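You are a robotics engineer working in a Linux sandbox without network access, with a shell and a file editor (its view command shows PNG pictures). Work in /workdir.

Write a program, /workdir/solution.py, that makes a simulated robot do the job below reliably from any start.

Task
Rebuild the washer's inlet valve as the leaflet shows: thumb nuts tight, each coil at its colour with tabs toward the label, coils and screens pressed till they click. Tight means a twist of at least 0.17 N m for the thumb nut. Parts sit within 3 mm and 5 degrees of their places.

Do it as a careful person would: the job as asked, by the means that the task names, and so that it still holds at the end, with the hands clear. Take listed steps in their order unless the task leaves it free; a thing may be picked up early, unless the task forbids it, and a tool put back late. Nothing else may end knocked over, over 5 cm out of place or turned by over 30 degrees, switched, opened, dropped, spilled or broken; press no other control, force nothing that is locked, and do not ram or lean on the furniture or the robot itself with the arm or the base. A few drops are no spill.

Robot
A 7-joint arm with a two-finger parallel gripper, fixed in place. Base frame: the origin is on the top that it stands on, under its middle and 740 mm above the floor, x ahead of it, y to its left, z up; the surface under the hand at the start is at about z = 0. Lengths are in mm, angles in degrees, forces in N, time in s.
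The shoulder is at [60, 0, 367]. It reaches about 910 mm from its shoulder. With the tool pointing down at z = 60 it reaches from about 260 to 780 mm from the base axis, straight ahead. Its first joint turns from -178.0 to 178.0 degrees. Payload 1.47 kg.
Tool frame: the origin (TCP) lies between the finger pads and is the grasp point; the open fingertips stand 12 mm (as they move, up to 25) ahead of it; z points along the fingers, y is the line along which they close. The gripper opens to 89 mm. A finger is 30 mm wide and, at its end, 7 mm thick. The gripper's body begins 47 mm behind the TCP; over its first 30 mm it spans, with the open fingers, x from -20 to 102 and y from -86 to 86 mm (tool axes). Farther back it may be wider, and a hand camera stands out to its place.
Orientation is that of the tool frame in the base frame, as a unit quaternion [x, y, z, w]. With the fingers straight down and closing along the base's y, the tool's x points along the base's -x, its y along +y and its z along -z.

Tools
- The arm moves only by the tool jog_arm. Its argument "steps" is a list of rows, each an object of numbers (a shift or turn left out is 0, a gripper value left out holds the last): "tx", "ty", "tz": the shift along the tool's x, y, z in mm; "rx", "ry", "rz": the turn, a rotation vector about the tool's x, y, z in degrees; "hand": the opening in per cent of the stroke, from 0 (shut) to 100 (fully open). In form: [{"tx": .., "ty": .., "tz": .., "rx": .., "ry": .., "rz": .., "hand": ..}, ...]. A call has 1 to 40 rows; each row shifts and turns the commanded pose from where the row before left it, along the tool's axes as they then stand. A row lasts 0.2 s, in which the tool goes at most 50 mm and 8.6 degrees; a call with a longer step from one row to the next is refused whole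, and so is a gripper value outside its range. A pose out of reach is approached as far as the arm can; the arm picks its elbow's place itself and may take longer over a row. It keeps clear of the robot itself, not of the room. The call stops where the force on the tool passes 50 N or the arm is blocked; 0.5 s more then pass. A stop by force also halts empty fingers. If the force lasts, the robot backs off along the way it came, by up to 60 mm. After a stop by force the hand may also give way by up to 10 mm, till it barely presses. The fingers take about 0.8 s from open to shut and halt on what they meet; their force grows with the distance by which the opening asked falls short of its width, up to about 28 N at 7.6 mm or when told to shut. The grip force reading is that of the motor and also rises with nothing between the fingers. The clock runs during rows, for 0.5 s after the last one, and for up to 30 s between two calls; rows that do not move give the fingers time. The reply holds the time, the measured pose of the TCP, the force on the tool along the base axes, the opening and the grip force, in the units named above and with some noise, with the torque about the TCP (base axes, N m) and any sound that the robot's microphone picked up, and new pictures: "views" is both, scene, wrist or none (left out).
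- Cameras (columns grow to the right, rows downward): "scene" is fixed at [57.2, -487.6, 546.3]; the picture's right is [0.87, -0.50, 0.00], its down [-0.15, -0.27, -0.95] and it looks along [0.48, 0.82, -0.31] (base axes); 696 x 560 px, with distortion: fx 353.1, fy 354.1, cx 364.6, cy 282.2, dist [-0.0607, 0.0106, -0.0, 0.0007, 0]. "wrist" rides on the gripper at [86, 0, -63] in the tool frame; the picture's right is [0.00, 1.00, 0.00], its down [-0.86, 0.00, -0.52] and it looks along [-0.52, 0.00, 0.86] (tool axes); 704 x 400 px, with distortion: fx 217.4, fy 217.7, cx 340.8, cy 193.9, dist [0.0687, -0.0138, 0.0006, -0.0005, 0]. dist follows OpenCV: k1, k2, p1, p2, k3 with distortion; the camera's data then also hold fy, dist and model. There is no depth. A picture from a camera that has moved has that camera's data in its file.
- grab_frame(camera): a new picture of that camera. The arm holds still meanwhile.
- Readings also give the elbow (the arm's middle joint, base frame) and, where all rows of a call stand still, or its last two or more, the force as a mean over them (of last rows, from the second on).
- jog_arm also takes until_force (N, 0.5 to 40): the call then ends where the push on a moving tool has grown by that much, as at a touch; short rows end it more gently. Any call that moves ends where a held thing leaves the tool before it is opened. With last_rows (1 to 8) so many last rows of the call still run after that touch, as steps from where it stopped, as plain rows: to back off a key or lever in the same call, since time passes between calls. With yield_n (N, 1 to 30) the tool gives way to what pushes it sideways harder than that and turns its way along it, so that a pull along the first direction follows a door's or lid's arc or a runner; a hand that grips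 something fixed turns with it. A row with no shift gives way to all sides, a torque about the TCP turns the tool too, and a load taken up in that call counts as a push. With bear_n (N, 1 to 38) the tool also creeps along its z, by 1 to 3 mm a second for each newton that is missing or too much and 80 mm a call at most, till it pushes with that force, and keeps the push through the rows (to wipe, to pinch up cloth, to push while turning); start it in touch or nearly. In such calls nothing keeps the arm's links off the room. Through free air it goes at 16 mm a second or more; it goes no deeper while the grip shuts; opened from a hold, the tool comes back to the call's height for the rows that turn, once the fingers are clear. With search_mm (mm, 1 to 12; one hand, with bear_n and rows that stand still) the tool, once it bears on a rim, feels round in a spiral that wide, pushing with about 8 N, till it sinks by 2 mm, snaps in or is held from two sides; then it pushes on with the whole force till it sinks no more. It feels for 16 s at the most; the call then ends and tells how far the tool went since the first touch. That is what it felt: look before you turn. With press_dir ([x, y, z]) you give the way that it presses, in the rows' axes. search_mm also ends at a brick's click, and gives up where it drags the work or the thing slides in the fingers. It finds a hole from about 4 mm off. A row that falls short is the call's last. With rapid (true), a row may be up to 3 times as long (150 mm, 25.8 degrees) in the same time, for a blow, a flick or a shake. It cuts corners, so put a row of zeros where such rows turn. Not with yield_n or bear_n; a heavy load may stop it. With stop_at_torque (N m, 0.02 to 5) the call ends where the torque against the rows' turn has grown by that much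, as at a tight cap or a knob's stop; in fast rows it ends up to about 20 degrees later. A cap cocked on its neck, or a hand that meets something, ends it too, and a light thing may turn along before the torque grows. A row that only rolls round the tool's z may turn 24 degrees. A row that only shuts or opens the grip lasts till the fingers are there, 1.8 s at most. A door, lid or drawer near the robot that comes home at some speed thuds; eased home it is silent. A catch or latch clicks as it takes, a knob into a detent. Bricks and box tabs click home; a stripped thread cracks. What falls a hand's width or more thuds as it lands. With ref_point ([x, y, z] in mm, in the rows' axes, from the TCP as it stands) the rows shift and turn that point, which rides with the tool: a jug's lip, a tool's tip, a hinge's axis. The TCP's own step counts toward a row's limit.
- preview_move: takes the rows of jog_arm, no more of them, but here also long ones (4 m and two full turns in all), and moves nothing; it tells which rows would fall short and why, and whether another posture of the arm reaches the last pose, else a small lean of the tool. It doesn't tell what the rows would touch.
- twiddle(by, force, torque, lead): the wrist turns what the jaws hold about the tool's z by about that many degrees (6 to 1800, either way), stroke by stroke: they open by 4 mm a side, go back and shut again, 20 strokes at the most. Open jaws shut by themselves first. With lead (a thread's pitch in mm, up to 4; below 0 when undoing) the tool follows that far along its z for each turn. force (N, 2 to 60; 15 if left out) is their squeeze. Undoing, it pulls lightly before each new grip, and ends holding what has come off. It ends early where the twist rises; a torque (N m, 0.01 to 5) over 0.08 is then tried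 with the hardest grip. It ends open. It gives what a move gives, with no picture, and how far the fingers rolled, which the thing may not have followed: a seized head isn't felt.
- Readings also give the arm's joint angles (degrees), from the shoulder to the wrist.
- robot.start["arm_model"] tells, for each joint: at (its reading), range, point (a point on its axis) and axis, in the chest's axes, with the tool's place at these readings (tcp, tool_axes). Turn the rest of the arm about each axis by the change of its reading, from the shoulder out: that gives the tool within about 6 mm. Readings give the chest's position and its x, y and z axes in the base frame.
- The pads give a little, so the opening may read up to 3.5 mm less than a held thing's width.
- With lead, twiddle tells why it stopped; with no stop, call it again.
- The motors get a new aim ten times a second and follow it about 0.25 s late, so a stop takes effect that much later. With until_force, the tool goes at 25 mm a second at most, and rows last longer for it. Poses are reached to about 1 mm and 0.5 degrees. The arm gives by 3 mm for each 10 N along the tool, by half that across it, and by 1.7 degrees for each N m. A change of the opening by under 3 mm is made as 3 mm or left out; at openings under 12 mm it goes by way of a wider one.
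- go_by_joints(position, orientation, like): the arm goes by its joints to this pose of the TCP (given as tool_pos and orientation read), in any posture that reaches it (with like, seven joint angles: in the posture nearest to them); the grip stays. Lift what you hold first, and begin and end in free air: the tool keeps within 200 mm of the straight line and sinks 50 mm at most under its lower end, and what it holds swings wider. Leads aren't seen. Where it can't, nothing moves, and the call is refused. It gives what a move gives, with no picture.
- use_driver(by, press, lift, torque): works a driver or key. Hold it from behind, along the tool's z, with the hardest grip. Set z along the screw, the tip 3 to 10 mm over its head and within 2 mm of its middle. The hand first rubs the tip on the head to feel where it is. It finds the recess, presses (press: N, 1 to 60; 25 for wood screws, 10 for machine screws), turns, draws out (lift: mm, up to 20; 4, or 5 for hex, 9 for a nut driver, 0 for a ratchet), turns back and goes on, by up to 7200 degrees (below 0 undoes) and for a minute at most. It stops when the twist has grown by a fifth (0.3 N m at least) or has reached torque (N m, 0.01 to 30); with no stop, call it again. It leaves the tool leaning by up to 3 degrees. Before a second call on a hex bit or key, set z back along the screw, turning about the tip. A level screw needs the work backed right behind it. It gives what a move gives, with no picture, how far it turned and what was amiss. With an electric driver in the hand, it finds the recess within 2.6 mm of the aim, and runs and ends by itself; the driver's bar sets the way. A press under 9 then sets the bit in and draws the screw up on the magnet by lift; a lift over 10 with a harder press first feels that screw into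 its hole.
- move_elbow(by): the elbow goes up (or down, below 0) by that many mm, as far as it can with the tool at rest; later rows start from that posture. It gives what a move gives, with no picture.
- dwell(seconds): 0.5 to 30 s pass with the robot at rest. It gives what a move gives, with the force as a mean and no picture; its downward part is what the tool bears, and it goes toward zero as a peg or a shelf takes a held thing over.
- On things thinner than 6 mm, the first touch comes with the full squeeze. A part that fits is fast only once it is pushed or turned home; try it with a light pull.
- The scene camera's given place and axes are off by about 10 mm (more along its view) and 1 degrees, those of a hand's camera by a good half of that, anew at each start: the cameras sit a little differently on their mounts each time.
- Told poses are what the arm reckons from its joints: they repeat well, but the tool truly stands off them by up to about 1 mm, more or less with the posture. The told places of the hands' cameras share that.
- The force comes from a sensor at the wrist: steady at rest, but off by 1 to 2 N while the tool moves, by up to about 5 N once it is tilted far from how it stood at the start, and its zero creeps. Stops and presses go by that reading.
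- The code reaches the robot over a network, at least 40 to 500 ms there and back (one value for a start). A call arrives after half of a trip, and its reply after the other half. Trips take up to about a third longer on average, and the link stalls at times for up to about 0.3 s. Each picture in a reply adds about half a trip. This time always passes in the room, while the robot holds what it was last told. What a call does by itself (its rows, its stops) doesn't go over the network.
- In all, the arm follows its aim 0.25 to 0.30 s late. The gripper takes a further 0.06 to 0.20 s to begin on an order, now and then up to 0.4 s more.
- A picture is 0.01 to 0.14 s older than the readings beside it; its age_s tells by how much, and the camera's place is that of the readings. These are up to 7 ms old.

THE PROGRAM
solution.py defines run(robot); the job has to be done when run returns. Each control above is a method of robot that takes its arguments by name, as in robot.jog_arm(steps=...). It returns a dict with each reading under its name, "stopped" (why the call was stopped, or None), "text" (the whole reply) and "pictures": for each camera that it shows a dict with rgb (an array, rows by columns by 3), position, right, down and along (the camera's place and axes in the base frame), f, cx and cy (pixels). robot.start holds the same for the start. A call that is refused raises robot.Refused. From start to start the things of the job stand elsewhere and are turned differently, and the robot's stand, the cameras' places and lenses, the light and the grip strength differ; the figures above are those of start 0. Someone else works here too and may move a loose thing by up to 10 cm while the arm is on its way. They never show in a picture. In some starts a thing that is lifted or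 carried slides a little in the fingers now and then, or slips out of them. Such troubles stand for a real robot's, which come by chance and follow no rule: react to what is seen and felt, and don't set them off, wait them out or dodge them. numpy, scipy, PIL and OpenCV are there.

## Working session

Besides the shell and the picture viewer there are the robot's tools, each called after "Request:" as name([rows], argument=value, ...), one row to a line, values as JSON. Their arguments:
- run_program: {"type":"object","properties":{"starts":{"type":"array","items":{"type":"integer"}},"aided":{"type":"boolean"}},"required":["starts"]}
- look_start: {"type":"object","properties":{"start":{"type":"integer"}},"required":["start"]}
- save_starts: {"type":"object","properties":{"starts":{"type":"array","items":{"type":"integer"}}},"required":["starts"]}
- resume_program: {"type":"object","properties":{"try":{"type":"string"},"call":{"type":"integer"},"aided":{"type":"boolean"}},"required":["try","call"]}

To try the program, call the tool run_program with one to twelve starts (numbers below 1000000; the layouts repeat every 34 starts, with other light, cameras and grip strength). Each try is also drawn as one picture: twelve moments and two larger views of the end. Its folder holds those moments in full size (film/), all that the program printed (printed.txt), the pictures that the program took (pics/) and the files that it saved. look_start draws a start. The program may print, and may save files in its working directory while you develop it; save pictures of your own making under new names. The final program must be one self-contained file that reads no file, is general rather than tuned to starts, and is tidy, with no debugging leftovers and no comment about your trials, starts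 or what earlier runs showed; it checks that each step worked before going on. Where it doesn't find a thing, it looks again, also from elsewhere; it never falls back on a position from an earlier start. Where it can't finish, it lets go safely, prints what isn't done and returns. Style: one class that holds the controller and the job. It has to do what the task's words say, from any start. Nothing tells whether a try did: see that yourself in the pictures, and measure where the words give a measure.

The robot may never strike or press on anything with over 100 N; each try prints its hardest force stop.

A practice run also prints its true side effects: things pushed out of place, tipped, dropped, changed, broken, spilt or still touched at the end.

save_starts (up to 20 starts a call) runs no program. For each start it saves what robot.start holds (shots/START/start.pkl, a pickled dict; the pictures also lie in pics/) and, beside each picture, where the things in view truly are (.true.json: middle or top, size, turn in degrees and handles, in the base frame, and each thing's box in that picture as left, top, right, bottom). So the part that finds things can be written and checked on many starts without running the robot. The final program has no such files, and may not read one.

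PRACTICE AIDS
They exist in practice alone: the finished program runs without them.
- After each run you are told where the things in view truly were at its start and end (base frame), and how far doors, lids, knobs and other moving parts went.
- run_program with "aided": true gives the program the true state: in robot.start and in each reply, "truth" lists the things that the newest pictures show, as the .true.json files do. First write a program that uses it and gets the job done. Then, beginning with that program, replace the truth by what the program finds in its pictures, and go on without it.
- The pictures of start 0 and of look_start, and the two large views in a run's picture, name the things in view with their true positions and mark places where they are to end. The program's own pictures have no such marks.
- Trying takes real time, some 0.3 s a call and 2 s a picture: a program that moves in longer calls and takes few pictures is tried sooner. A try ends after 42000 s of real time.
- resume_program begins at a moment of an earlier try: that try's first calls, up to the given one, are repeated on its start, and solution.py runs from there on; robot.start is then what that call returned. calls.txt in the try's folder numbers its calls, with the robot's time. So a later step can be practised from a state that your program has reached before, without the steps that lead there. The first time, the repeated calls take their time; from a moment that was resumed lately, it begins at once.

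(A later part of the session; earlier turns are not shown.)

```bash
cd /workdir/dev && cp final_v2.py ../solution.py && cat p4_job.py
```

```text
    def read_label(self):
        """The colour that the label gives each of the three places. Its paper sets the white balance."""
        paper = grid(spread(58, 1), LABEL_Y - 10 + spread(2, 1), [LABEL_Z])[None]
        patches = np.array([grid(x + spread(12, 3), LABEL_Y + spread(3, 1.5), [LABEL_Z]) for x in CUPS])
        for view in self.views_of(self.valve.p, product((230, 300), (0, 70, -70, 140), (-25,))):
            white, colours = (sample(view.rgb, project(view, points @ self.valve.R.T + self.valve.p))
                              for points in (paper, patches))
            white = np.percentile(white[0], 80, axis=0) + 1
            shares = {colour: has_tint(colours * white.mean() / white, colour, 0.22).mean(1) for colour in COLOURS}
            log('label', white, shares)
            for order in permutations(COLOURS):
                if min(shares[colour][i] for i, colour in enumerate(order)) > 0.5:
                    self.gains = white.mean() / white
                    return order
        raise RuntimeError("the label can't be read")

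    def watch_valve(self, view, least=0.55, guess=None):
        """Brings the valve's place up to date from a picture; says whether it shows there."""
        valve, score = match_valve(view, guess or self.valve, 6, 2, self.fitted, self.in_hand())
        shows = score > least and norm(valve.p - self.valve.p) < MOST_MOVED
        if shows:
            level = Thing("valve", np.r_[valve.p[:2], self.valve.p[2]], turn(Z * heading(valve.R[:, 0])))
            others = [placed(part, level.p, level.R) for part in self.fitted] + self.in_hand()
            was = self.valve  # dev
            self.valve = fit([view], level, [2, 2, 0], [0, 0, 1], others)
            log('valve', score, self.valve.p - was.p, turn_of(self.valve.R @ was.R.T)[2])
        return shows

    def regain_valve(self):
        """Looks for the valve around where it last was."""
        for view in self.views_of(self.valve.p, product((280, 380), (0, 70, -70), (-22,))):
            if (self.watch_valve(view)
                    or self.watch_valve(view, 0.45, detect_valve(view, self.valve.p[2], self.fitted)[0])):
                return
        raise RuntimeError("the valve can't be found again")

    # ----------------------------------------------------------------------- finding parts

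    def wanted(self):
        """The kinds of part that are still needed."""
        return list(dict.fromkeys(seat.kind for seat in self.vacant))

    def at_level(self, place, height):
        """The point over a place at that height above the table."""
        return np.r_[place[:2], self.valve.p[2] + height]

    def in_work_area(self, place):
        """Whether a part could be there: near the valve, and neither on the robot's stand nor by anything tall."""
        return (norm((place - self.valve.p)[:2]) < WORK_RADIUS and norm((self.tall - place)[:, :2]).min(initial=99) > 25
                and distance(PLATFORM, np.r_[place[:2], PLATFORM[0].high[2]][None])[0] > 5)

    def candidates(self, view, kinds, centre, radius):
        """The loose parts of these kinds that a picture seems to show around centre, likeliest first.

        Once a part is missed, its kind is also looked for lying down, and on the valve's base if it was lost there.
        """
        found, kept, others = [], [], self.assembly() + self.in_hand()
        for kind in kinds:
            lost = [part for part in self.missed if part.kind == kind and LYING[kind]]
            for on_base in {False, any(overlap(part, self.valve) for part in lost)}:
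                floor = self.at_level(centre, BASE_Z if on_base else HANDLING[kind].tray_z)
                seen = (detect_dropped if lost else detect)(view, kind, floor, radius, others)
                found += [(score, part) for score, part in seen if overlap(part, self.valve) == on_base]
        for score, part in sorted(found, key=lambda item: -item[0] - 0.3 * (HANDLING[item[1].kind].ways > 0)):
            doubts = sum(other.kind in (part.kind, "valve") and overlap(part, other)
                         for other in self.refuted + [self.valve])
            likely = score > 0.4 + 0.1 * doubts and self.in_work_area(part.p) and not blends_in(view, part)
            if likely and not any(overlap(part, other) for other in kept):
                kept.append(part)
                log('   cand', score, part)
        return kept

    def take_stock(self, centre):
        """Brings the list of loose parts up to date around centre. Once one is missed, it looks from changing sides."""
        centre, (roll, lean) = self.at_level(centre, 0), next(self.slants) if self.missed else (0, -20)
        for view in self.views_of(centre, product((250, 330), (roll, 0, 50, -50), (lean, -20, -30, -5, 10))):
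            fresh = self.candidates(view, self.wanted(), centre, 170)
            self.loose = fresh + [part for part in self.loose if self.is_perched(part) or not (
                any(overlap(part, new) for new in fresh) or norm(part.p - centre) < 150 and in_full_view(view, part))]
            return

    def places_to_search(self, kind):
        """Where a part may be: where one was missed, where one shows from high up, then all round the valve."""
        yield from [part.p for part in self.missed[::-1] if part.kind == kind][:3] * 2
        for view in self.views_of(self.valve.p, [(450, roll, -22) for roll in (90, -90, 0)]):
            yield from (part.p for part in self.candidates(view, [kind], self.valve.p, WORK_RADIUS)[:3])
        for radius, bearing in product((220, 330), range(0, 360, 45)):
            yield self.valve.p + turn(Z * bearing) @ X * radius

    def find(self, kind):
        """A loose part of that kind."""
        places = filter(self.in_work_area, self.places_to_search(kind))
        while not (known := [part for part in self.loose if part.kind == kind]):
            place = next(places, None)
            if place is None:
                raise LookupError(f"no {kind} is to be found")
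            self.take_stock(place)
        return min(known, key=lambda part: np.inf if has_fallen(part) else norm(part.p - self.valve.p))

    # ----------------------------------------------------------------------- planning grips

    @staticmethod
    def grip_point(part, R, offset=0.0):
        """Where the TCP goes to grip a standing part, offset from the pads' middle toward their low corners."""
        handling, low_side = HANDLING[part.kind], -np.sign(R[2, 0]) * R[:, 0]
        corner_drop = min(9.5, 15 - offset) * abs(R[2, 0] / R[2, 2])
        tips = part.p + part.R[:, 2] * (handling.grip_z + corner_drop) - offset * low_side
        return tips - R[:, 2] * tip_reach(handling.width)

    def ranked(self, poses, opening):
        """Those of the poses (p, R, handicap) that have room and are in reach.

        The roomy and upright ones come first, and those like one at which the hand was blocked come late.
        """
        obstacles, costs = self.obstacles(), []
        for p, R, handicap in poses:
            room = self.clearance(obstacles, p, R, opening)
            roll = abs(wrap(heading(R[:, 1]) - 90 - heading(self.shoulder - p)))
            cost = handicap + angle_between(R[:, 2], -Z) + 0.03 * roll + 0.7 * max(0, 10 - room)
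            cost += sum(2 * max(0, 30 - norm(turn_of(R @ axes.T))) for at, axes in self.blocked if norm(p - at) < 40)
            costs.append(cost if room > 0 else np.inf)
        for i in np.argsort(costs):
            p, R, _ = poses[i]
            if costs[i] < np.inf and all(self.posture(p - back * R[:, 2], R, 4) is not None for back in (0, 90, 130)):
                yield p, R

    def placings(self, held, place, ways=None):
        """The tool's poses that put a part, held like this, just over a place, turned in any of so many ways."""
        ways = ways or HANDLING[place.kind].ways or 12
        axes = [turn(Z * 360 * i / ways) @ place.R @ held.R.T for i in range(ways)]
        opening = (self.held_width if self.held else HANDLING[place.kind].width) + 10
        return self.ranked([(place.p + 8 * Z - R @ held.p, R, 0) for R in axes], opening)

    def grips(self, part, seat):
        """The tool's poses that grip a part so that it can then be seated."""
        handling = HANDLING[part.kind]
        yaws = heading(part.R[:, 0]) + np.array([0, 180]) if handling.ways else \
            heading(self.shoulder - part.p) + spread(140, 20)
        poses = []
        for yaw, lean in product(yaws, spread(27, 3)):
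            R = tool_axes(yaw, lean)
            poses.append((self.grip_point(part, R, 9 * (part.kind in FLANGED and abs(lean) > 7)), R, 0))
        for p, R in chain(self.ranked(poses, handling.width + 16), self.ranked(poses, handling.width + 7)):
            if next(self.placings(relative(part, p, R), self.on_valve(seat)), None):
                yield p, R

    def righting_grips(self, part):
        """The tool's poses that grip a fallen part, first those from which it can be put down upright."""
        piece, width, floor, poses = waist(part.kind), grip_width(part), underside(part), []
        middle = part.p + part.R @ (piece.low + piece.high) / 2
        axes = [tool_axes(heading(part.R[:, 2]) + yaw, lean) for yaw, lean in product(range(0, 360, 18), LEANS)]
        for R in (R for R in axes if np.abs((edge_points(part) - middle) @ R[:, 1]).max() < width / 2 + 1.5):
            after = tool_axes(0, righting_lean(R.T @ part.R))
            righted = placed(relative(part, middle, R), np.zeros(3), after)
            tilt, lowest = angle_between(righted.R[:, 2], Z), underside(righted)
            for offset, depth in product(spread(10, 2.5), (3, 1)):
                corner, corner_after = (depth * up[2] + offset * up[0] - 15 * abs(up[0]) for up in (R[2], after[2]))
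                if middle[2] + corner > floor + 1:
                    handicap = 2 * max(10, tilt) + max(0, lowest - corner_after) - 4 * depth
                    poses.append((middle + R @ [offset, 0, depth - tip_reach(width)], R, handicap))
        return chain(self.ranked(poses, width + 16), self.ranked(poses, width + 7))

    # ----------------------------------------------------------------------- picking

    def approach(self, part, grips):
        """Brings the open hand to 45 mm from one of the grips; gives the part's place in that grip."""
        for p, R in islice(grips, 0, 24, 3):
            log('grip', p, heading(R[:, 1]) - 90, R[:, 2])
            if self.travel(p - 110 * R[:, 2], R):
                width = grip_width(part)
                self.set_opening(width + (16 if self.clearance(self.obstacles(), p, R, width + 16) > 0 else 7))
                in_reach = "fall short" not in self.robot.preview_move(steps=self.rows_to(p, R, 15))["text"]
                if in_reach and self.glide(p - 45 * R[:, 2], step=20):
                    return relative(part, p, R)
        raise RuntimeError(f"the hand can't get at the {part.kind}")

    def confirm(self, view, part):
        """The part as a picture from close by shows it; None if it lies otherwise and needs a new approach."""
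        place = np.r_[middle_of(part)[:2], underside(part)] if has_fallen(part) else part.p
        found = (detect_dropped if LYING[part.kind] else detect)(view, part.kind, place, 0, self.around(part))
        score, seen = max(found, key=lambda item: item[0], default=(0, None))
        coils = [] if part.kind in COILS else self.candidates(view, COILS, part.p, 0)
        mistaken = any(overlap(coil, part) for coil in coils)
        log('sight', score, seen, mistaken)
        if score < 0.38 or mistaken:
            self.missed.append(part)
            self.refuted.append(part)
            raise RuntimeError(f"the {part.kind} isn't where it was")
        ways = HANDLING[part.kind].ways * (4 if has_fallen(seen) else 1) or 36
        twins = [spun(seen, seen.R[:, 2] * 360 * i / ways) for i in range(ways)]
        seen = min(twins, key=lambda twin: norm(turn_of(twin.R @ part.R.T)))
        if norm(turn_of(seen.R @ part.R.T)) > 12:
            self.loose.append(seen)
            return None
        return seen

    def refine(self, views, part):
        """A part fitted to those of the pictures that show it well."""
        others, good = self.around(part), []
        turn_play = [0, 0, 3 * (HANDLING[part.kind].ways > 0 or has_fallen(part))]
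        for view in views:
            seen = best_shift(view, [part], grid(spread(3, 0.7), spread(3, 0.7), [0]), others)
            good += [view] * (edge_score(view, seen, others) > 0.35)
        return fit(good, part, [5, 5, 5 * (len(good) > 1)], turn_play, others, reaches=(4, 3, 2, 1.5, 1.25))

    def fetch(self, seat):
        """Takes up a part for a seat. One that has fallen over is first stood up."""
        for _ in range(6):
            known = self.find(seat.kind)
            self.loose = [other for other in self.loose if other is not known]
            grip = self.approach(known, self.righting_grips(known) if has_fallen(known) else self.grips(known, seat))
            view = self.look()
            if part := self.confirm(view, known):
                self.pick(part, grip, [view])
                if not has_fallen(part):
                    return
                self.set_down()
        raise RuntimeError(f"the {seat.kind} can't be taken up the right way round")

    def pick(self, part, grip, views):
        """Grips and lifts the part before the hand, looking at it twice more on the way down."""
        width, hover = grip_width(part), 2.5 * (part.kind in FLANGED and not has_fallen(part))
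        for back in (18, hover, hover):
            R = turn(Z * turn_of(part.R @ (self.aim_R @ grip.R).T)[2]) @ self.aim_R
            goal = part.p - R @ (grip.p + back * Z)
            if not self.glide(goal, R, step=5, until_force=5) and norm(self.p - goal) > 2.5:
                self.blocked.append((goal, R))
                raise RuntimeError(f"something is in the way to the {part.kind}")
            if len(views) < 3:
                views.append(self.look())
                part = self.refine(views, part)
                log('sighted', part); truth(part.kind, part.p)
        if hover:
            self.set_opening(width + 5)
            self.glide(self.aim_p - 7 * Z, step=0.7, until_force=3)
            part = part._replace(p=np.r_[part.p[:2], placed(grip, self.p, self.R).p[2]])
            part = fit(views[1:2], part, [3, 3, 0], [0, 0, 0], reaches=(4, 3, 2, 1.5))
            log('touched', part)
        self.set_opening(0 if has_fallen(part) else width - 9)
        held = relative(part, self.p, self.R)
        self.held = held._replace(p=held.p * [1, 0, 1])
        self.held_width = max(self.opening, 7) if has_fallen(part) else width
        self.taken.append(part)
        self.check_grip()
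        if not self.withdraw(max(20, HANDLING[part.kind].entry + 5)):
            raise RuntimeError(f"the {part.kind} doesn't come free")

    def check_grip(self):
        """Makes sure that the fingers still hold what they took. What fell over the valve may be on its seat."""
        if self.held and self.reply["finger_force"] < 2:
            self.note(self.robot.jog_arm(steps=[{}]))
        if self.held and (abs(self.opening - self.held_width) > 3.5 or self.reply["finger_force"] < 2):
            lost = self.in_hand()[0]
            below = self.at_level(lost.p, HANDLING[lost.kind].seat_z)
            if overlap(lost, self.valve) and not has_fallen(lost) and lost.p[2] > below[2] + 6:
                self.loose.append(lost._replace(p=below))
            self.missed.append(lost)
            self.release()
            raise RuntimeError(f"the {lost.kind} isn't in the fingers")

    def withdraw(self, length):
        """Draws the hand back gently, straight up with a part that is on the valve; says whether it came free."""
        way = Z if any(overlap(part, self.valve) for part in self.in_hand()) else -self.aim_R[:, 2]
        free = self.glide(self.aim_p + length * way, step=5, until_force=7) or not self.reply["stopped"]
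        self.check_grip()
        return free

    def release(self):
        self.set_opening(max(self.opening, self.held_width) + 10)
        self.held = None
        self.withdraw(30)

    def carry(self, poses, rise):
        """Takes the held part to so far over one of the poses; says whether it got there."""
        for p, R in islice(poses, 3):
            arrived = self.travel(p + rise * Z, R)
            self.check_grip()
            if arrived:
                return True
        return False

    def resting_poses(self):
        """Sets of poses that put the held part down: as upright as may be where a part stood, else as it was."""
        kind, plate = self.held.kind, "retainer plate"
        spots = sorted(self.taken, key=lambda part: abs(norm(part.p - self.shoulder) - EASY_REACH))
        for share, spot in product((1, 0.85, 0.6), spots):
            crowded = any(overlap(spot, other) or norm(spot.p - other.p) < 45 for other in self.loose + [self.valve])
            if not crowded and plate not in (kind, spot.kind):
                axes = tool_axes(0, share * righting_lean(self.held.R)) @ self.held.R
                yield self.placings(self.held, Thing(kind, self.at_level(spot.p, HANDLING[kind].tray_z), axes), 12)
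        yield self.placings(self.held, self.taken[-1])

    def set_down(self):
        """Puts the held part down on a free place, or else on what is under it."""
        for poses in self.resting_poses():
            if self.carry(poses, 40):
                break
        self.glide(self.at_level(self.aim_p, 0), step=2.5, until_force=4)
        if not self.touched():
            self.check_grip()
            raise RuntimeError(f"there is no place to put the {self.held.kind} down")
        self.missed += self.in_hand()
        log('set down', self.missed[-1]); self.look()
        self.release()

    # ----------------------------------------------------------------------- seating

    def watch_held(self, view):
        """Finds whether a part that shows well between the fingers has slid in them."""
        was = self.in_hand()[0]
        guesses = [spun(was, self.R[:, 1] * angle) for angle in spread(20, 4)]
        slid = best_shift(view, guesses, grid(spread(8, 1), [0], spread(8, 1)) @ self.R.T)
        slid = fit([view], slid, [3, 0.3, 3], [0.2, 5, 0.2], axes=self.R)
        kept = fit([view], was, [0.5, 0.3, 0], [0.2, 0.3, 0.2], axes=self.R)
        log('held', *[(edge_score(view, t), (t.p - was.p) @ self.R, turn_of(t.R @ was.R.T) @ self.R) for t in (kept, slid)], edge_score(view, was)); truth(was.kind, was.p)
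        if HANDLING[was.kind].width > 20 and edge_score(view, slid) > edge_score(view, kept) + 0.08:
            self.held = relative(slid, self.p, self.R)
            log('SLID')

    def seat_pose(self, seat):
        """The tool's pose, turned as little as may be, that has the held part on its seat."""
        seat, now, ways = self.on_valve(seat), self.aim_R @ self.held.R, HANDLING[seat.kind].ways
        off = turn_of(now @ seat.R.T)[2]
        R = turn(Z * (off - (wrap(off * ways) / ways if ways else 0))) @ seat.R @ self.held.R.T
        return seat.p - R @ self.held.p, R

    def line_up(self, seat):
        """Brings the held part just over its seat, going by pictures of both."""
        arrived = regained = False
        for _ in range(6):
            if not arrived and not self.carry(self.placings(self.held, self.on_valve(seat)), 100 - seat.p[2]):
                break
            view = self.look()
            self.check_grip()
            self.watch_held(view)
            if not self.watch_valve(view) and not regained:
                self.regain_valve()
                arrived, regained = False, True
                continue
            p, R = self.seat_pose(seat)
            p += (HANDLING[seat.kind].entry + 10) * Z
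            close = norm(p - self.p) < 2
            arrived = self.glide(p, R, step=5, until_force=6)
            self.check_grip()
            if arrived and close:
                return
        raise RuntimeError(f"the {seat.kind} can't be brought over its seat")

    def lower(self, seat, aside=0 * X):
        """Lowers the held part till it touches."""
        p, R = self.seat_pose(seat)
        self.glide(p + aside - 4 * Z, R, step=0.7 if seat.kind in FLANGED else 1.5, until_force=4)
        log('lower', self.p - p, self.reply['force'], self.reply.get('heard'))
        self.check_grip()

    def feel_round(self):
        """Lets the held part feel for the opening on whose rim it stands."""
        self.note(self.robot.jog_arm(steps=[{}] * 3, bear_n=6, search_mm=3, press_dir=(-Z @ self.R).tolist()))
        self.adopt_pose()
        self.check_grip()

    def insert(self, seat):
        """Puts the held part into its seat. A diaphragm, which cocks if dragged, is tried at spot after spot."""
        def inside():
            log('height', self.p[2] - self.seat_pose(seat)[0][2])
            return self.p[2] - self.seat_pose(seat)[0][2] < HANDLING[seat.kind].inside

        self.clicked = False
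        self.line_up(seat)
        self.lower(seat)
        for bearing in (0, 180, 60, 240, 120, 300) if seat.kind == "diaphragm" else (None, None):
            if inside():
                return
            if bearing is None:
                self.feel_round()
                log('search')
            else:
                aside = turn(Z * bearing) @ X * 1.8
                self.glide(self.seat_pose(seat)[0] + aside + 12 * Z, step=2, until_force=6)
                self.lower(seat, aside)
        if not inside():
            raise RuntimeError(f"the {seat.kind} doesn't go in")

    def descend_to(self, p, R):
        """Brings the empty hand down to a pose at the valve, going by a picture; says whether it got there."""
        pose = relative(Thing("tool", p, R), self.valve.p, self.valve.R)
        for regained in (False, True):
            _, p, R = self.on_valve(pose)
            if self.travel(p + 55 * Z, R) and (self.watch_valve(self.look()) or regained):
                _, p, R = self.on_valve(pose)
                return self.glide(p, R, step=4, until_force=4) or norm(self.p - p) < 3
            self.regain_valve()
        return False

    def press(self, seat):
        """Presses the part on a seat down with both fingertips, harder each time; says whether it clicked.

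        The fingers pinch a screen meanwhile, or they would splay off its narrow flange.
        """
        opening, between_tips = PRESSED[seat.kind]
        p = self.on_valve(seat).p + self.valve.R @ between_tips + tip_reach(opening) * Z
        yaws = heading(self.valve.R[:, 1]) + np.arange(0, 360, 180 if seat.kind in COILS else 30)
        for _, R in islice(self.ranked([(p + 5 * Z, tool_axes(yaw), 0) for yaw in yaws], opening), 2):
            if self.clicked:
                break
            self.set_opening(opening)
            if self.descend_to(p + 3.5 * Z, R):
                above = self.aim_p
                if seat.kind == "screen":
                    self.set_opening(HANDLING[seat.kind].width - 9)
                for force in (20, 30, 40):
                    if not self.clicked:
                        self.glide(above - (7 + 0.45 * force) * Z, R, step=1.5, until_force=force)
                        log('press', force, self.p - p, self.reply['force'], self.reply.get('heard'))
                self.set_opening(self.opening + 5)
                self.glide(above + 7 * Z, R, step=5)
            self.withdraw(20)
        return self.clicked

    def tighten(self, seat):
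        """Runs the nut that stands on its stud down; says whether it came tight."""
        p, obstacles = self.grip_point(self.on_valve(seat), tool_axes(0)) + NUT_RUN * Z, self.obstacles()
        facing, tight = heading(self.shoulder - p), False

        def merit(roll):
            room = [self.clearance(obstacles, p + 10 * Z, tool_axes(facing + roll - swept), 31)
                    for swept in range(0, 211, 15)]
            return min(*room, 4) - 0.01 * abs(roll - 80)

        if self.descend_to(p, tool_axes(facing + max(range(0, 161, 20), key=merit))):
            for torque in NUT_TORQUES:
                reply = self.note(self.robot.twiddle(by=1080, lead=THREAD_PITCH, torque=torque, force=15))
                log('twiddle', reply['stopped'], reply.get('fingers rolled'), self.p - p, reply.get('heard'))
                self.adopt_pose()
                if tight := "torque asked" in str(reply["stopped"]):
                    break
        self.withdraw(30)
        return tight

    def seen_on_seat(self, view, seat):
        """Whether a picture shows the part on its seat."""
        part, ways = self.on_valve(seat), HANDLING[seat.kind].ways
        others = [self.on_valve(other) for other in self.fitted]
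        seen = fit([view], part, [2, 2, 2], [3, 3, 3 * (ways > 0)], others)
        shift, spin = norm(middle_of(seen) - middle_of(part)), norm(turn_of(seen.R @ part.R.T))
        tinted = min(tint_shares(view, seen, others), default=1) > 0.2
        log('seat', seat.kind, edge_score(view, seen, others), tint_shares(view, seen, others), shift, spin); truth(seat.kind, part.p)
        return edge_score(view, seen, others) > 0.33 and tinted and shift < 3 and spin < 5

    def is_seated(self, seat):
        """Whether the part is seen on its seat, from here or else from another side."""
        self.set_opening(HANDLING[seat.kind].width + 16)
        elsewhere = self.views_of(self.on_valve(seat).p, product((170,), (0, 70, -70), (-20,)))
        return any(self.seen_on_seat(view, seat) for view in chain([self.look()], elsewhere))

    def has_dropped_in(self, seat):
        """Whether a part that was lost over its seat is on it after a tap. Only the plate can be picked off again."""
        lost_there = any(part.kind == seat.kind and overlap(part, self.on_valve(seat)) for part in self.missed)
        if not lost_there or seat.kind not in TAPPED:
            return False
        self.loose = [part for part in self.loose if part.kind == "retainer plate" or not self.is_perched(part)]
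        seat, opening = seat._replace(p=seat.p + NUT_RUN * (seat.kind == "thumb nut") * Z), TAPPED[seat.kind]
        top = self.on_valve(seat).p + (bounds(seat.kind)[1][2] + tip_reach(opening)) * Z
        yaws = heading(self.valve.R[:, 1]) + np.arange(0, 360, 360 / (HANDLING[seat.kind].ways or 12))
        self.set_opening(opening)
        for _, R in islice(self.ranked([(top + Z, tool_axes(yaw), 0) for yaw in yaws], opening), 1):
            if self.descend_to(top + 12 * Z, R):
                self.glide(self.aim_p - 12 * Z, step=0.7, until_force=3)
            self.withdraw(30)
        return self.is_seated(seat)

    # ----------------------------------------------------------------------- the job

    def survey(self):
        """Finds the valve and what is around it, and lists the seats to be filled."""
        self.spot_valve()
        sets = self.stereo_sets()
        self.map_surroundings(sets)
        self.calibrate()
        self.map_surroundings(sets)
        places = [(kind, x, 0) for kind in ("diaphragm", "guide tube") for x in CUPS] + [("retainer plate", 0, 0)]
        places += [("thumb nut", x, 0) for x in STUDS] + [("screen", x, PORT_Y) for x in PORTS]
        places += [(colour + " coil", x, 0) for colour, x in zip(self.read_label(), CUPS)]
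        self.vacant = [Thing(kind, np.array([x, y, HANDLING[kind].seat_z]), np.eye(3)) for kind, x, y in places]

    def install(self, seat):
        """Fetches a part, fits it and makes it fast."""
        if not self.has_dropped_in(seat):
            self.fetch(seat)
            self.insert(seat)
            self.release()
        fast = self.tighten(seat) if seat.kind == "thumb nut" else seat.kind not in PRESSED or self.press(seat)
        if not self.is_seated(seat):
            self.loose.append(self.on_valve(seat))
            self.missed.append(self.on_valve(seat))
            raise RuntimeError(f"the {seat.kind} isn't on its seat")
        if not fast:
            print(f"Not done: a {seat.kind} is on its seat, but didn't click or come tight.")

    def free_hand(self):
        """Draws back from a mishap and puts down what is held."""
        if not self.withdraw(45) and self.held:
            self.loose += self.in_hand()
            self.release()
        if self.held:
            self.set_down()

    def fill(self, seat):
        """Fills a seat, taking stock and starting over after each mishap."""
        for attempt in range(ATTEMPTS):
            try:
                log('=====', seat.kind, seat.p[0], time.process_time())
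                if attempt:
                    self.free_hand()
                    self.take_stock(self.p if self.in_work_area(self.p) else self.valve.p)
                return self.install(seat)
            except (RuntimeError, self.robot.Refused) as trouble:
                print(f"Trouble: {trouble}.")
                log('TROUBLE', trouble); self.look()
        raise RuntimeError(f"the {seat.kind} can't be fitted")

    def rebuild(self):
        """Does the whole job, and ends with the hand empty and clear."""
        troubles = (RuntimeError, LookupError, self.robot.Refused)
        try:
            self.survey()
            self.experiment()  # dev
            while self.vacant:
                self.fill(self.vacant[0])
                self.fitted.append(self.vacant.pop(0))
                self.loose = [part for part in self.loose if part.kind in self.wanted() and not self.is_perched(part)]
        except troubles as trouble:
            log('GAVE UP', traceback.format_exc())
            left = ", ".join(seat.kind for seat in self.vacant) or "all parts"
            print(f"Not done, as {trouble}. Still to be fitted: {left}.")
        with suppress(*troubles):
            self.free_hand()
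            self.withdraw(60)
```

```bash
cd /workdir/dev && cat p3_arm.py; cat devlog.py
```

```text
# --------------------------------------------------------------------------- the robot

WRIST = [cylinder(50, -300, -85), box(-21, 21, -66, 66, -85, -48), box(62, 104, -20, 20, -125, -46)]
PLATFORM = [box(-135, 135, -130, 215, 60, 109)]
CARRY_HEIGHT, SAFE_HEIGHT, EASY_REACH, WORK_RADIUS = 150.0, 400.0, 580.0, 480.0
# The farthest that the valve may be from where it was last seen.
MOST_MOVED = 130.0
THREAD_PITCH, NUT_RUN = 0.8, 5.5
# The twist (N m) asked of each run of three turns; it is less at last, in case the fingers slip on the nut.
NUT_TORQUES = (0.24, 0.24, 0.24, 0.24, 0.21, 0.19)
ATTEMPTS = 12
CALIBRATION_STANCES = [(190, 0, -10), (160, 100, 0), (160, 130, -25), (160, 20, 5), (160, -70, -25), (160, -110, 0),
                       (180, -40, 0), (180, 60, -15), (200, 150, -10), (200, -150, -10), (220, 50, 0), (220, 0, -30)]


class ValveBuilder:
    """Drives the arm and rebuilds the valve."""

    def __init__(self, robot):
        self.robot = robot
        self.clicked = False
        self.note(robot.start)
        self.aim_p, self.aim_R = self.p, self.R
        model, chest = robot.start["arm_model"], np.array(robot.start["chest position"], float)
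        self.joint_zero, self.joint_range = np.array(model["at"]), np.array(model["range"])
        self.joint_points, self.joint_axes = np.array(model["point"]) + chest, np.array(model["axis"])
        self.zero_p, self.zero_R = np.array(model["tcp"]) + chest, np.array(model["tool_axes"]).T
        self.shoulder = self.joint_points[0]
        camera = robot.start["pictures"]["wrist"]
        self.camera_at, self.camera_along = (camera["position"] - self.p) @ self.R, camera["along"] @ self.R
        self.mount, self.gains = np.zeros(6), np.ones(3)
        self.valve = None
        self.tall = np.zeros((0, 3))
        # The seats, in the valve's frame: those still to be filled, in their order, and those that are filled.
        self.vacant, self.fitted = [], []
        # Parts: lying about, as they stood when taken, as last known when lost, and not there at a closer look.
        self.loose, self.taken, self.missed, self.refuted = [], [], [], []
        # The tool's poses that it couldn't get to on its way to a grip.
        self.blocked = []
        self.slants = cycle([(0, 0), (70, 0), (0, -20), (-70, 0), (35, 10)])
        # The part in the hand, in the tool frame, and its width at the grip.
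        self.held, self.held_width = None, 0.0

    # ----------------------------------------------------------------------- kinematics

    def forward(self, joints):
        """The tool's pose and the joints' points and axes at these joint angles."""
        R, p, points, axes = np.eye(3), np.zeros(3), [], []
        for point, axis, angle in zip(self.joint_points, self.joint_axes, joints - self.joint_zero):
            points.append(R @ point + p)
            axes.append(R @ axis)
            spin = turn(axis * angle)
            p, R = p + R @ (point - spin @ point), R @ spin
        return R @ self.zero_p + p, R @ self.zero_R, np.array(points), np.array(axes)

    def posture(self, p, R, margin=1.0):
        """Joint angles for a pose with the elbow straight up, or None if it's beyond easy reach."""
        joints = np.array([heading(p - 247 * R[:, 2] - self.shoulder), 10, 0, 115, 0, 55, 0])
        joints[6] = wrap(heading(self.forward(joints)[1][:, 1]) - heading(R[:, 1]))
        free = [0, 1, 3, 4, 5, 6]
        for _ in range(40):
            now_p, now_R, points, axes = self.forward(joints)
            error = np.r_[p - now_p, 200 * cv2.Rodrigues(R @ now_R.T)[0].ravel()]
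            if norm(error) < 0.3:
                joints[6] = wrap(joints[6])
                room = np.minimum(joints - self.joint_range[:, 0], self.joint_range[:, 1] - joints)
                return joints if room.min() > margin and joints[3] > 39 + margin else None
            slopes = np.vstack([np.cross(axes, now_p - points).T, 200 * axes.T])[:, free]
            step = np.degrees(np.linalg.solve(slopes.T @ slopes + 50 * np.eye(6), slopes.T @ error))
            joints[free] += step * min(1, 20 / np.abs(step).max())
        return None

    # ----------------------------------------------------------------------- moving

    def note(self, reply):
        self.reply = reply
        self.p, self.R = np.array(reply["tool_pos"], float), Rotation.from_quat(reply["orientation"]).as_matrix()
        self.opening = reply["gripper_width"]
        self.clicked |= bool(re.search("snap|click", str(reply.get("heard"))))
        return reply

    def rows_to(self, p, R, step, turn_step=8.0):
        shift, spin = p - self.aim_p, turn_of(self.aim_R.T @ R)
        count = int(max(1, np.ceil(norm(shift) / step), np.ceil(norm(spin) / turn_step)))
        rows = [np.r_[shift @ (self.aim_R @ turn(spin * i / count)), spin] / count for i in range(count)]
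        return [dict(zip(("tx", "ty", "tz", "rx", "ry", "rz"), map(float, row))) for row in rows]

    def glide(self, p, R=None, step=30.0, settle=0, **options):
        """Moves the tool in a straight line; says whether it got there without a stop."""
        R = self.aim_R if R is None else R
        rows = self.rows_to(p, R, step) + [{}] * settle
        for first in range(0, len(rows), 40):
            reply = self.note(self.robot.jog_arm(steps=rows[first:first + 40], **options))
            if "on the row's line" in str(reply["stopped"]):
                way = (p - self.aim_p) / max(norm(p - self.aim_p), 1e-6)
                self.aim_p = self.aim_p + way * (way @ (self.p - self.aim_p))
                self.adopt_pose(1.5, 0.7)
                return False
            if reply["stopped"] or "out of reach" in reply["text"]:
                self.adopt_pose()
                return False
        self.aim_p, self.aim_R = p, R
        return True

    def touched(self):
        """Whether the last move was ended by a force."""
        return "force" in str(self.reply["stopped"])

    def adopt_pose(self, shift=0.0, angle=0.0):
        """Takes the measured pose as the commanded one where they differ by more than this."""
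        if norm(self.p - self.aim_p) > shift:
            self.aim_p = self.p
        if norm(turn_of(self.aim_R.T @ self.R)) > angle:
            self.aim_R = self.R

    def swing(self, p, R):
        """Goes through free air to a pose, elbow up; says whether it got there."""
        joints = self.posture(p, R)
        if joints is None:
            return False
        try:
            self.note(self.robot.go_by_joints(position=p.tolist(), like=joints.tolist(),
                                              orientation=Rotation.from_matrix(R).as_quat().tolist()))
        except self.robot.Refused:
            return False
        self.aim_p, self.aim_R = p, R
        self.adopt_pose(4, 2)
        return not self.reply["stopped"] and norm(self.p - p) < 4

    def set_opening(self, width):
        self.note(self.robot.jog_arm(steps=[{"hand": float(np.clip(width / 0.89, 0, 100))}]))

    # ----------------------------------------------------------------------- keeping clear

    def on_valve(self, seat):
        return placed(seat, self.valve.p, self.valve.R)

    def assembly(self):
        """The valve and the parts that are on it."""
        return [self.valve, self.valve._replace(kind="valve pipes")] + [self.on_valve(seat) for seat in self.fitted]

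    def is_perched(self, part):
        """Whether a loose part is up at the height of the seats."""
        return underside(part) > self.valve.p[2] + RIM_Z - 10

    def around(self, part):
        """The things that may hide a loose part."""
        return self.loose + ([] if self.is_perched(part) else self.assembly())

    def in_hand(self):
        """The held part where it now is, as a list of none or one."""
        return [placed(self.held, self.p, self.R)] if self.held else []

    def obstacles(self):
        """Points on all that the hand must miss, each with a berth to give it."""
        groups = [(self.tall, 22), (outline(PLATFORM, self.p, 2)[0], 3)]
        groups += [(edge_points(thing), 0) for thing in self.loose + (self.assembly() if self.valve else [])]
        return np.vstack([np.c_[points, np.full(len(points), berth)] for points, berth in groups])

    @staticmethod
    def clearance(obstacles, p, R, opening, load=()):
        """How far the hand at this pose stays from the obstacles, up to 60 mm."""
        local = (obstacles[:, :3] - p) @ R
        near = (norm(local[:, :2]) < 200) & (local[:, 2] < 130)
        gaps = distance(hand_shape(opening) + WRIST + list(load), local[near]) - obstacles[near, 3]
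        return gaps.min(initial=60.0)

    def route(self, p, R):
        """Where to leave and where to arrive for a swing to a pose: as low as has room all the way."""
        obstacles, load, best = self.obstacles(), [], (-np.inf, None)
        if self.held:
            corners = grid(*np.transpose(bounds(self.held.kind))) @ self.held.R.T + self.held.p
            load = [Solid(False, corners.min(0), corners.max(0), None)]
        for height in CARRY_HEIGHT + np.array([0, 40, 90, 150, 220, 290]) + (self.valve.p[2] if self.valve else 0):
            ends = [(raised(at, axes, height), axes) for at, axes in ((self.aim_p, self.aim_R), (p, R))]
            first, last = (self.posture(*end) for end in ends)
            if last is None:
                continue
            way = np.linspace(self.reply["joint angles"] if first is None else first, last, 16)
            room = [self.clearance(obstacles, *self.forward(joints)[:2], self.opening, load) for joints in way]
            if min(room) > 15:
                return ends[0][0], ends[1][0]
            best = max(best, (min(room), (ends[0][0], ends[1][0])), key=lambda item: item[0])
        return best[1] if best[0] > 0 else None

    def travel(self, p, R):
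        """Rises, swings over and comes down to a pose; says whether it got there. If not, it rises clear."""
        ends = self.route(p, R) if self.posture(p, R) is not None else None
        if ends is None:
            return False
        arrived = ((norm(ends[0] - self.aim_p) < 1 or self.glide(ends[0])) and self.swing(ends[1], R)
                   and (norm(p - ends[1]) < 0.1 or self.glide(p, step=20)))
        if not arrived and self.aim_p[2] < SAFE_HEIGHT - 5:
            self.rise_clear()
        return arrived

    def rise_clear(self):
        """Goes straight up. If the tool leans too far for that, it's first stood upright."""
        above = np.r_[self.aim_p[:2], SAFE_HEIGHT]
        if not self.glide(above, step=5, until_force=8) and not self.touched() and self.aim_R[2, 2] > -0.85:
            if self.glide(self.aim_p + 15 * Z, tool_axes(heading(self.aim_R[:, 1]) - 90), step=1, until_force=8):
                self.glide(above, step=5, until_force=8)

    # ----------------------------------------------------------------------- looking

    def look(self):
        """A wrist picture, taken once the arm is still."""
        self.note(self.robot.jog_arm(steps=[{}], views="wrist"))
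        view = make_view(self.reply["pictures"]["wrist"], self.mount, self.gains)
        view.cover = [(hand_shape(self.opening), self.p, self.R)]
        return view

    def views_of(self, target, stances):
        """Pictures of target from those stances (range, roll, lean) that have room; roll 0 faces the robot."""
        for range_, roll, lean in stances:
            R = tool_axes(heading(self.shoulder - target) + roll, lean)
            p = target - R @ (self.camera_at + range_ * self.camera_along)
            if self.clearance(self.obstacles(), p, R, self.opening) > 16 and self.travel(p, R):
                yield self.look()

    def spot_valve(self):
        """Looks down from high up, farther and farther to both sides, till the valve is seen."""
        start = heading(self.p - self.shoulder)
        self.glide(np.r_[self.aim_p[:2], SAFE_HEIGHT], step=45)
        for reach, bearing in product((450, 600, 300), (0, -30, 30, -65, 65, -100, 100, -140, 140)):
            target = self.shoulder * [1, 1, 0] + turn(Z * (start + bearing)) @ X * reach
            for view in self.views_of(target, [(500, 0, -22)]):
                valve, score = detect_valve(view, 0)
                log('spot', valve, score)
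                if score > 0.42:
                    self.valve = valve
                    return
        raise RuntimeError("the valve is nowhere to be seen")

    def stereo_sets(self):
        """Pictures from high over the valve in four directions, each with two more from a step aside."""
        sets = []
        for view in self.views_of(self.valve.p, [(520, roll, -22) for roll in (135, 45, -45, -135)]):
            sets.append([view])
            origin = self.aim_p
            for axis in view.R.T[:2]:
                self.glide(origin + 50 * axis * np.sign(axis @ (self.shoulder - origin)))
                sets[-1].append(self.look())
        if len(sets) < 2:
            raise RuntimeError("the valve's surroundings can't be seen")
        return sets

    def map_surroundings(self, sets):
        """Finds what stands tall around the valve: points on which two sets of pictures agree."""
        for view in sum(sets, []):
            remount(view, self.mount)
        clouds, agreed = [], []
        for views in sets:
            points = stereo_points(*views)
            offsets = points - self.valve.p
            clouds.append(points[(offsets[:, 2] > 60) & (offsets[:, 2] < 330) & (norm(offsets[:, :2]) > 110)
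                                 & (distance(PLATFORM, points) > 40)])
        for i, points in enumerate(clouds):
            rest = cKDTree(np.vstack(clouds[:i] + clouds[i + 1:]))
            agreed.append(points[rest.query_ball_point(points, 35, return_length=True) > 8])
        self.tall = np.vstack(agreed)
        face = self.tall[self.tall[:, 2] > self.valve.p[2] + 90]
        if len(face) > 50:
            self.tall = np.vstack([self.tall, leaflet_through(face, self.valve.p[2])])
        log('tall', len(sets), len(self.tall))

    def calibrate(self):
        """Views the valve from several sides and touches it, to find both its place and the camera's true seat."""
        sightings = []
        for view in self.views_of(self.valve.p + 45 * Z, CALIBRATION_STANCES):
            valve, score = match_valve(view, self.valve, 30 if len(sightings) < 3 else 12, 2)
            log('match', score, valve)
            if score < 0.45:
                continue
            valve = fit([view], valve, [5, 5, 5], [1, 1, 2], reaches=(2.5, 2, 1.5, 1.25, 1))
            sightings.append((view, relative(valve, view.p, view.R)))
            self.mount, self.valve, misfits = solve_mount(sightings)
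            log('calib', edge_score(view, valve), self.mount, self.valve.p, heading(self.valve.R[:, 0]), misfits)
            if misfits.max() > 8:
                sightings.pop(misfits.argmax())
            elif len(sightings) >= 6:
                break
        if len(sightings) < 4:
            raise RuntimeError("the valve can't be seen well enough from close by")
        self.mount, self.valve, _ = solve_mount(sightings, self.feel_level())
        log('felt', self.mount, self.valve.p)

    def feel_level(self):
        """The valve's height by a touch of the fingertips on its middle cup; None if they feel nothing there."""
        self.set_opening(24)
        p = self.valve.p + (RIM_Z + tip_reach(24) + 5) * Z
        yaws = heading(self.valve.R[:, 0]) + np.arange(0, 360, 90)
        for _, R in islice(self.ranked([(p, tool_axes(yaw), 0) for yaw in yaws], 24), 2):
            touched = self.descend_to(p, R) and not self.glide(self.aim_p - 10 * Z, step=0.7, until_force=3)
            level = self.p[2] - tip_reach(24) - RIM_Z
            log('level', touched, level - self.valve.p[2], self.reply['force'])
            self.withdraw(20)
            if touched and abs(level - self.valve.p[2]) < 3.5:
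                return level
        return None

import pickle, time, traceback
_LOG = open('log.txt', 'w')
def _f(a):
    if isinstance(a, Thing): return f'<{a.kind} {_f(a.p)} t{angle_between(a.R[:,2],Z):.0f} yaw{heading(a.R[:,0]):.1f}>'
    if isinstance(a, np.ndarray): return '[' + ' '.join(f'{x:.2f}' for x in a.ravel()) + ']'
    if isinstance(a, (float, np.floating)): return f'{a:.2f}'
    if isinstance(a, (list, tuple)) and a and not isinstance(a[0], (int,str)): return '(' + ', '.join(_f(x) for x in a) + ')'
    return str(a)
def log(*a):
    _LOG.write(f'#{Spy.n} ' + ' '.join(_f(x) for x in a) + '\n'); _LOG.flush()
class Spy:
    n = 0; job = None
    KNOWN = {'stopped','text','time_s','tool_pos','orientation','force','wrist_torque','gripper_width','finger_force','joint angles','elbow','chest position','chest axes','truth','pictures',"joints allow a turn about the tool's z of",'mean force'}
    def __init__(s, r):
        s.r = r; s.start = r.start; s.Refused = r.Refused; s.f = open('spy.txt', 'w'); s.truth = r.start.get('truth')
    def __getattr__(s, name):
        def call(**k):
            Spy.n += 1
            d = {a: b for a, b in k.items() if a not in ('steps', 'orientation', 'like', 'position')}
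            if 'steps' in k:
                d['n'] = len(k['steps'])
                for key in ('tx','ty','tz','rx','ry','rz'):
                    v = sum(r.get(key, 0) for r in k['steps'])
                    if abs(v) > 0.005: d[key] = round(v, 2)
                h = [round(r['hand']) for r in k['steps'] if 'hand' in r]
                if h: d['hand'] = h[-1]
            if 'position' in k: d['p'] = _f(np.array(k['position']))
            ds = ' '.join(f'{a}={b}' for a, b in d.items())
            try: rep = getattr(s.r, name)(**k)
            except s.r.Refused as x:
                s.f.write(f'#{Spy.n} {name} {ds} REFUSED {x}\n'); s.f.flush(); raise
            extra = {a: b for a, b in rep.items() if a not in s.KNOWN and not a.startswith('stopped in')}
            st = (rep.get('stopped') or '').replace("; the commanded pose now lies on the row's line, as far along as the tool got", '').replace('the force on the tool changed by as much as was asked', 'force')
            s.f.write(f"#{Spy.n} {rep.get('time_s')} {name} {ds} -> {rep.get('tool_pos')} F{rep.get('force')} T{rep.get('wrist_torque')} w{rep.get('gripper_width')} g{rep.get('finger_force')} {st} {extra or ''}" + (f" J{rep.get('joint angles')}" if name in ('go_by_joints','twiddle') else '') + '\n'); s.f.flush()
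            if rep.get('pictures'):
                s.truth = rep.get('truth')
                j = Spy.job
                state = {a: [tuple(t) for t in getattr(j, a)] for a in ('loose', 'fitted')} if j else {}
                if j: state.update(tall=j.tall.astype(np.float16), mount=j.mount, gains=j.gains, valve=j.valve and tuple(j.valve), held=j.held and tuple(j.held))
                pickle.dump((dict(rep), state), open(f'v{Spy.n:04d}.pkl', 'wb'))
            return rep
        return call
def truth(kind=None,p=None):
    T=[t for t in (Spy.me.truth or []) if kind is None or t['name'].endswith(kind)]
    if p is not None: T=sorted(T,key=lambda t:norm(t['centre']-p))[:1]
    if T: log('      TRUE',' | '.join(f"{t['name']} {t['centre']} y{t.get('yaw')} t{t.get('tilt')} {t.get('foot_top_z')}" for t in T))
```

```bash
cd /workdir/dev && cat > e46.py <<'E'
import re
s=open('p4_job.py').read(); b=open('p4_job.bak').read()
def part(t):
    i=t.index('    def has_dropped_in'); j=t.index('    # ----',i); return t[i:j]
s=s.replace(part(s),part(b)); open('p4_job.py','w').write(s)
E
python3 e46.py; sed -n 60,135p p1_geom.py; diff p4_job.bak p4_job.py | wc -l; cat t4.py; cat ../runs/031_start226/printed.txt | head -40
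```

```text
    "coil body": [box(-13.4, 13.4, -13.8, 13.8, 0, 24)],
    "coil tabs": [box(-8.8, 8.8, -13.7, -8.6, 24, 27.9, tint="black"),
                  box(2, 8.2, -11.7, -10.9, 27.9, 35.7), box(-8.2, -2, -11.7, -10.9, 27.9, 35.7)],
}
SHAPES.update({colour + " coil": [SHAPES["coil body"][0]._replace(tint=colour), box(-13.8, 13.8, -8.8, 8.8, 0.4, 23),
                                  cylinder(6, 0, 0), cylinder(6, 24, 24), *SHAPES["coil tabs"]] for colour in COLOURS})
# A shape's core is what looks the same from above however the shape is turned about its axis.
SHAPES.update({kind + " core": [solid for solid in shape
                                if solid.round and solid.high[2] and not (solid.low + solid.high)[:2].any()]
               for kind, shape in SHAPES.items()})

# How a part is handled: its width at the grip, the fingertips' height over its base, in how many ways it may be
# turned on its seat (0 for any), the seat's height, the rise that clears the seat, the height over the seat under
# which it has gone in, and its height in its tray.
Handling = namedtuple("Handling", "width grip_z ways seat_z entry inside tray_z")
HANDLING = {
    "diaphragm": Handling(12.0, 3.6, 0, 40.0, 7.0, 4.8, 5.0),
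    "guide tube": Handling(11.0, 16.0, 0, 44.0, 9.0, 1.8, 5.0),
    "retainer plate": Handling(33.6, 1.0, 2, 47.0, 37.0, 5.5, 13.0),
    "thumb nut": Handling(23.0, 8.0, 0, 48.5, 13.0, 9.8, 5.0),
    "screen": Handling(16.0, 10.4, 0, 42.0, 8.0, 4.5, 5.0),
    **dict.fromkeys(COILS, Handling(28.0, 9.0, 1, 55.5, 29.0, 10.0, 5.0)),
}
# These are gripped with the fingertips resting on their flange.
FLANGED = ("diaphragm", "screen")
# These are pressed home: the fingers' opening for it, and the point on the part that lies between their tips.
PRESSED = {"screen": (18.5, np.array([0, 0, 10.3])), **dict.fromkeys(COILS, (15.0, np.array([0, 8.5, 24])))}
# These are tapped down, with that opening of the fingers, if they drop onto their seat.
TAPPED = {"diaphragm": 0.0, "thumb nut": 0.0, "retainer plate": 20.0}
# How a part that has fallen over may lie: the tilt of its axis, and its turn about that axis.
LYING = {"diaphragm": [(126, 0), (180, 0)], "guide tube": [(100, 0)], "retainer plate": [],
         "thumb nut": [(57, 0), (90, 0), (180, 0)], "screen": [(64, 0), (115, 0), (180, 0)],
         **dict.fromkeys(COILS, [(90, 0), (90, 90), (90, 180), (90, 270), (155, 270)])}
# The leans of the tool at which the wrist and the camera stay off the table.
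LEANS = np.arange(-58, 31, 4)

# Each tint's hue, how far from it a hue may lie, and the least saturation.
TINTS = {"red": (1, 18, 0.1), "orange": (14, 13, 0.3), "yellow": (54, 12, 0.15), "green": (132, 35, 0.2),
         "blue": (215, 25, 0.2), "brass": (45, 22, 0.1)}


def turn(vector):
    """The rotation matrix of a rotation vector."""
    return cv2.Rodrigues(np.radians(np.asarray(vector, float)))[0]


def turn_of(matrix):
    """The rotation vector of a rotation matrix."""
    return Rotation.from_matrix(matrix).as_rotvec(degrees=True)


def norm(vectors):
    return np.linalg.norm(vectors, axis=-1)


def heading(vector):
    return float(np.degrees(np.arctan2(vector[1], vector[0])))


def angle_between(a, b):
    return float(np.degrees(np.arccos(np.clip(a @ b, -1, 1))))


def wrap(angle):
    return (angle + 180) % 360 - 180


def grid(*axes):
    return np.stack(np.meshgrid(*axes, indexing="ij"), -1).reshape(-1, len(axes)).astype(float)


def spread(limit, step):
    count = int(round(limit / step))
    return np.arange(-count, count + 1) * step


22
def truth(kind=None,p=None):
    T=[t for t in (Spy.me.truth or []) if kind is None or t['name'].endswith(kind)]
    if p is not None: T=sorted(T,key=lambda t:norm(t['centre']-p))[:1]
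    if T: log('      TRUE',' | '.join(f"{t['name']} {t['centre']} y{t.get('yaw')} t{t.get('tilt')} {t.get('foot_top_z')}" for t in T))
ValveBuilder.experiment=lambda b:None
def run(robot):
    robot=Spy(robot); Spy.me=robot; b=ValveBuilder(robot); Spy.job=b
    pickle.dump(robot.start.get('truth'),open('truth0.pkl','wb'))
    b.rebuild()
Trouble: the thumb nut isn't in the fingers.
Trouble: the thumb nut isn't in the fingers.
Trouble: the thumb nut can't be taken up the right way round.
Trouble: the thumb nut isn't in the fingers.
Trouble: the thumb nut isn't where it was.
Trouble: the thumb nut isn't in the fingers.
Trouble: the thumb nut can't be taken up the right way round.
Trouble: the thumb nut can't be taken up the right way round.
Trouble: the thumb nut can't be taken up the right way round.
```

```bash
cd /workdir/dev && sed -i '/^# These are tapped down/d;/^TAPPED = /d' p1_geom.py && grep -n "TAPPED" p1_geom.py p4_job.py; sed -n 296,400p ../runs/031_start226/calls.txt | cut -c1-130; grep -n "def righting_lean" -A22 p1_geom.py; grep -n "def grip_width" -B12 -A12 p1_geom.py; grep -n '"thumb nut"' -A2 p1_geom.py | head
```

```text
296 617.0 s jog_arm
297 617.8 s jog_arm
298 619.3 s jog_arm
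299 622.0 s go_by_joints
300 622.8 s jog_arm
301 623.6 s jog_arm
302 623.6 s preview_move
303 625.0 s jog_arm
304 625.8 s jog_arm
305 628.1 s jog_arm
306 628.9 s jog_arm
307 630.4 s jog_arm
308 631.2 s jog_arm
309 632.1 s jog_arm
310 633.8 s jog_arm
311 635.2 s jog_arm
312 637.0 s jog_arm
313 645.6 s jog_arm
314 648.6 s jog_arm
315 649.4 s jog_arm
316 650.5 s jog_arm
317 652.3 s jog_arm
318 654.9 s jog_arm
319 657.1 s go_by_joints
320 657.9 s jog_arm
321 673.0 s go_by_joints
322 674.6 s jog_arm
323 675.6 s jog_arm
324 675.7 s preview_move
325 677.1 s jog_arm
326 677.9 s jog_arm
327 680.1 s jog_arm
328 680.9 s jog_arm
329 682.4 s jog_arm
330 683.2 s jog_arm
331 684.2 s jog_arm
332 685.4 s jog_arm
333 687.0 s jog_arm
334 688.2 s jog_arm
335 690.0 s jog_arm
336 692.4 s jog_arm
337 693.2 s jog_arm
338 695.3 s go_by_joints
339 696.2 s jog_arm
340 711.1 s go_by_joints
341 711.9 s jog_arm
342 712.9 s jog_arm
343 713.0 s preview_move
344 714.4 s jog_arm
345 715.2 s jog_arm
346 718.2 s jog_arm
347 719.2 s go_by_joints
348 720.0 s jog_arm
349 720.8 s jog_arm
350 720.9 s preview_move
351 722.2 s jog_arm
352 723.0 s jog_arm
353 725.4 s jog_arm
354 726.2 s jog_arm
355 727.7 s jog_arm
356 728.5 s jog_arm
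357 729.4 s jog_arm
358 730.8 s jog_arm
359 732.2 s jog_arm
360 733.9 s jog_arm
361 737.8 s go_by_joints
362 739.4 s jog_arm
363 742.9 s jog_arm
364 743.9 s jog_arm
365 745.9 s jog_arm
366 747.6 s jog_arm
367 751.4 s go_by_joints
368 752.2 s jog_arm
369 764.4 s go_by_joints
370 765.1 s jog_arm
371 766.4 s jog_arm
372 766.4 s preview_move
373 768.0 s jog_arm
374 768.8 s jog_arm
375 772.1 s jog_arm
376 774.9 s go_by_joints
377 775.7 s jog_arm
378 776.5 s jog_arm
379 776.6 s preview_move
380 778.0 s jog_arm
381 778.8 s jog_arm
382 781.1 s jog_arm
383 783.9 s go_by_joints
384 784.7 s jog_arm
385 785.6 s jog_arm
386 785.6 s preview_move
387 787.0 s jog_arm
388 787.8 s jog_arm
389 791.2 s jog_arm
390 794.4 s go_by_joints
391 795.2 s jog_arm
392 796.0 s jog_arm
393 796.0 s preview_move
394 797.4 s jog_arm
395 798.2 s jog_arm
396 800.5 s jog_arm
397 801.2 s jog_arm
398 802.7 s jog_arm
399 803.5 s jog_arm
400 804.4 s jog_arm
202:def righting_lean(held_axes):
203-    """The lean of the tool that brings a part, held with these axes, nearest to upright."""
204-    return max(range(LEANS[0], LEANS[-1] + 1), key=lambda lean: (tool_axes(0, lean) @ held_axes)[2, 2])
205-
206-
207-def tip_reach(opening):
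208-    """How far the fingertips stand ahead of the TCP: they swing on 50 mm links."""
209-    return float(np.sqrt(50 ** 2 - ((opening - 20) / 2) ** 2) - 25)
210-
211-
212-def hand_shape(opening):
213-    """The fingers and their links, in the tool frame."""
214-    tip, half, solids = tip_reach(opening), opening / 2, []
215-    for wide, outer, z0, z1 in ((15, 7, tip - 16, tip), (15, 13, tip - 38, tip - 16),
216-                                (16, 24, tip - 58, tip - 38), (18, 40, tip - 90, tip - 58)):
217-        solids += [box(-wide, wide, half, half + outer, z0, z1), box(-wide, wide, -half - outer, -half, z0, z1)]
218-    return solids
219-
220-
221-def outline(shape, eye, spacing):
222-    """Points on a shape's edges and silhouettes as seen from eye, with their tangents."""
223-    points, tangents = [], []
224-
148-
149-
150-def underside(thing):
151-    """The height of a thing's lowest point."""
152-    return edge_points(thing)[:, 2].min()
153-
154-
155-def waist(kind):
156-    """The widest piece of a shape."""
157-    return max(SHAPES[kind], key=lambda solid: solid.high[0])
158-
159-
160:def grip_width(part):
161-    """A standing part is gripped as its handling says, a fallen one by its waist."""
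162-    return 2 * waist(part.kind).high[0] if has_fallen(part) else HANDLING[part.kind].width
163-
164-
165-def spun(thing, vector):
166-    """The thing turned about its middle."""
167-    pivot, spin = middle_of(thing), turn(vector)
168-    return Thing(thing.kind, pivot + spin @ (thing.p - pivot), spin @ thing.R)
169-
170-
171-def placed(thing, p, R):
172-    """A thing given in a frame at p with axes R, in the base frame."""
56:    "thumb nut": [cylinder(6, 0, 7.6), cylinder(11.5, 7.6, 16.9, tint="brass"), cylinder(2.55, 16.9, 16.9),
57-                  cylinder(2.55, 0, 0)],
58-    "screen": [cylinder(12.4, 8.4, 10.3, tint="green"), cylinder(8.8, 0, 8.4, tint="green"),
--
79:    "thumb nut": Handling(23.0, 8.0, 0, 48.5, 13.0, 9.8, 5.0),
80-    "screen": Handling(16.0, 10.4, 0, 42.0, 8.0, 4.5, 5.0),
81-    **dict.fromkeys(COILS, Handling(28.0, 9.0, 1, 55.5, 29.0, 10.0, 5.0)),
--
89:         "thumb nut": [(57, 0), (90, 0), (180, 0)], "screen": [(64, 0), (115, 0), (180, 0)],
90-         **dict.fromkeys(COILS, [(90, 0), (90, 90), (90, 180), (90, 270), (155, 270)])}
```

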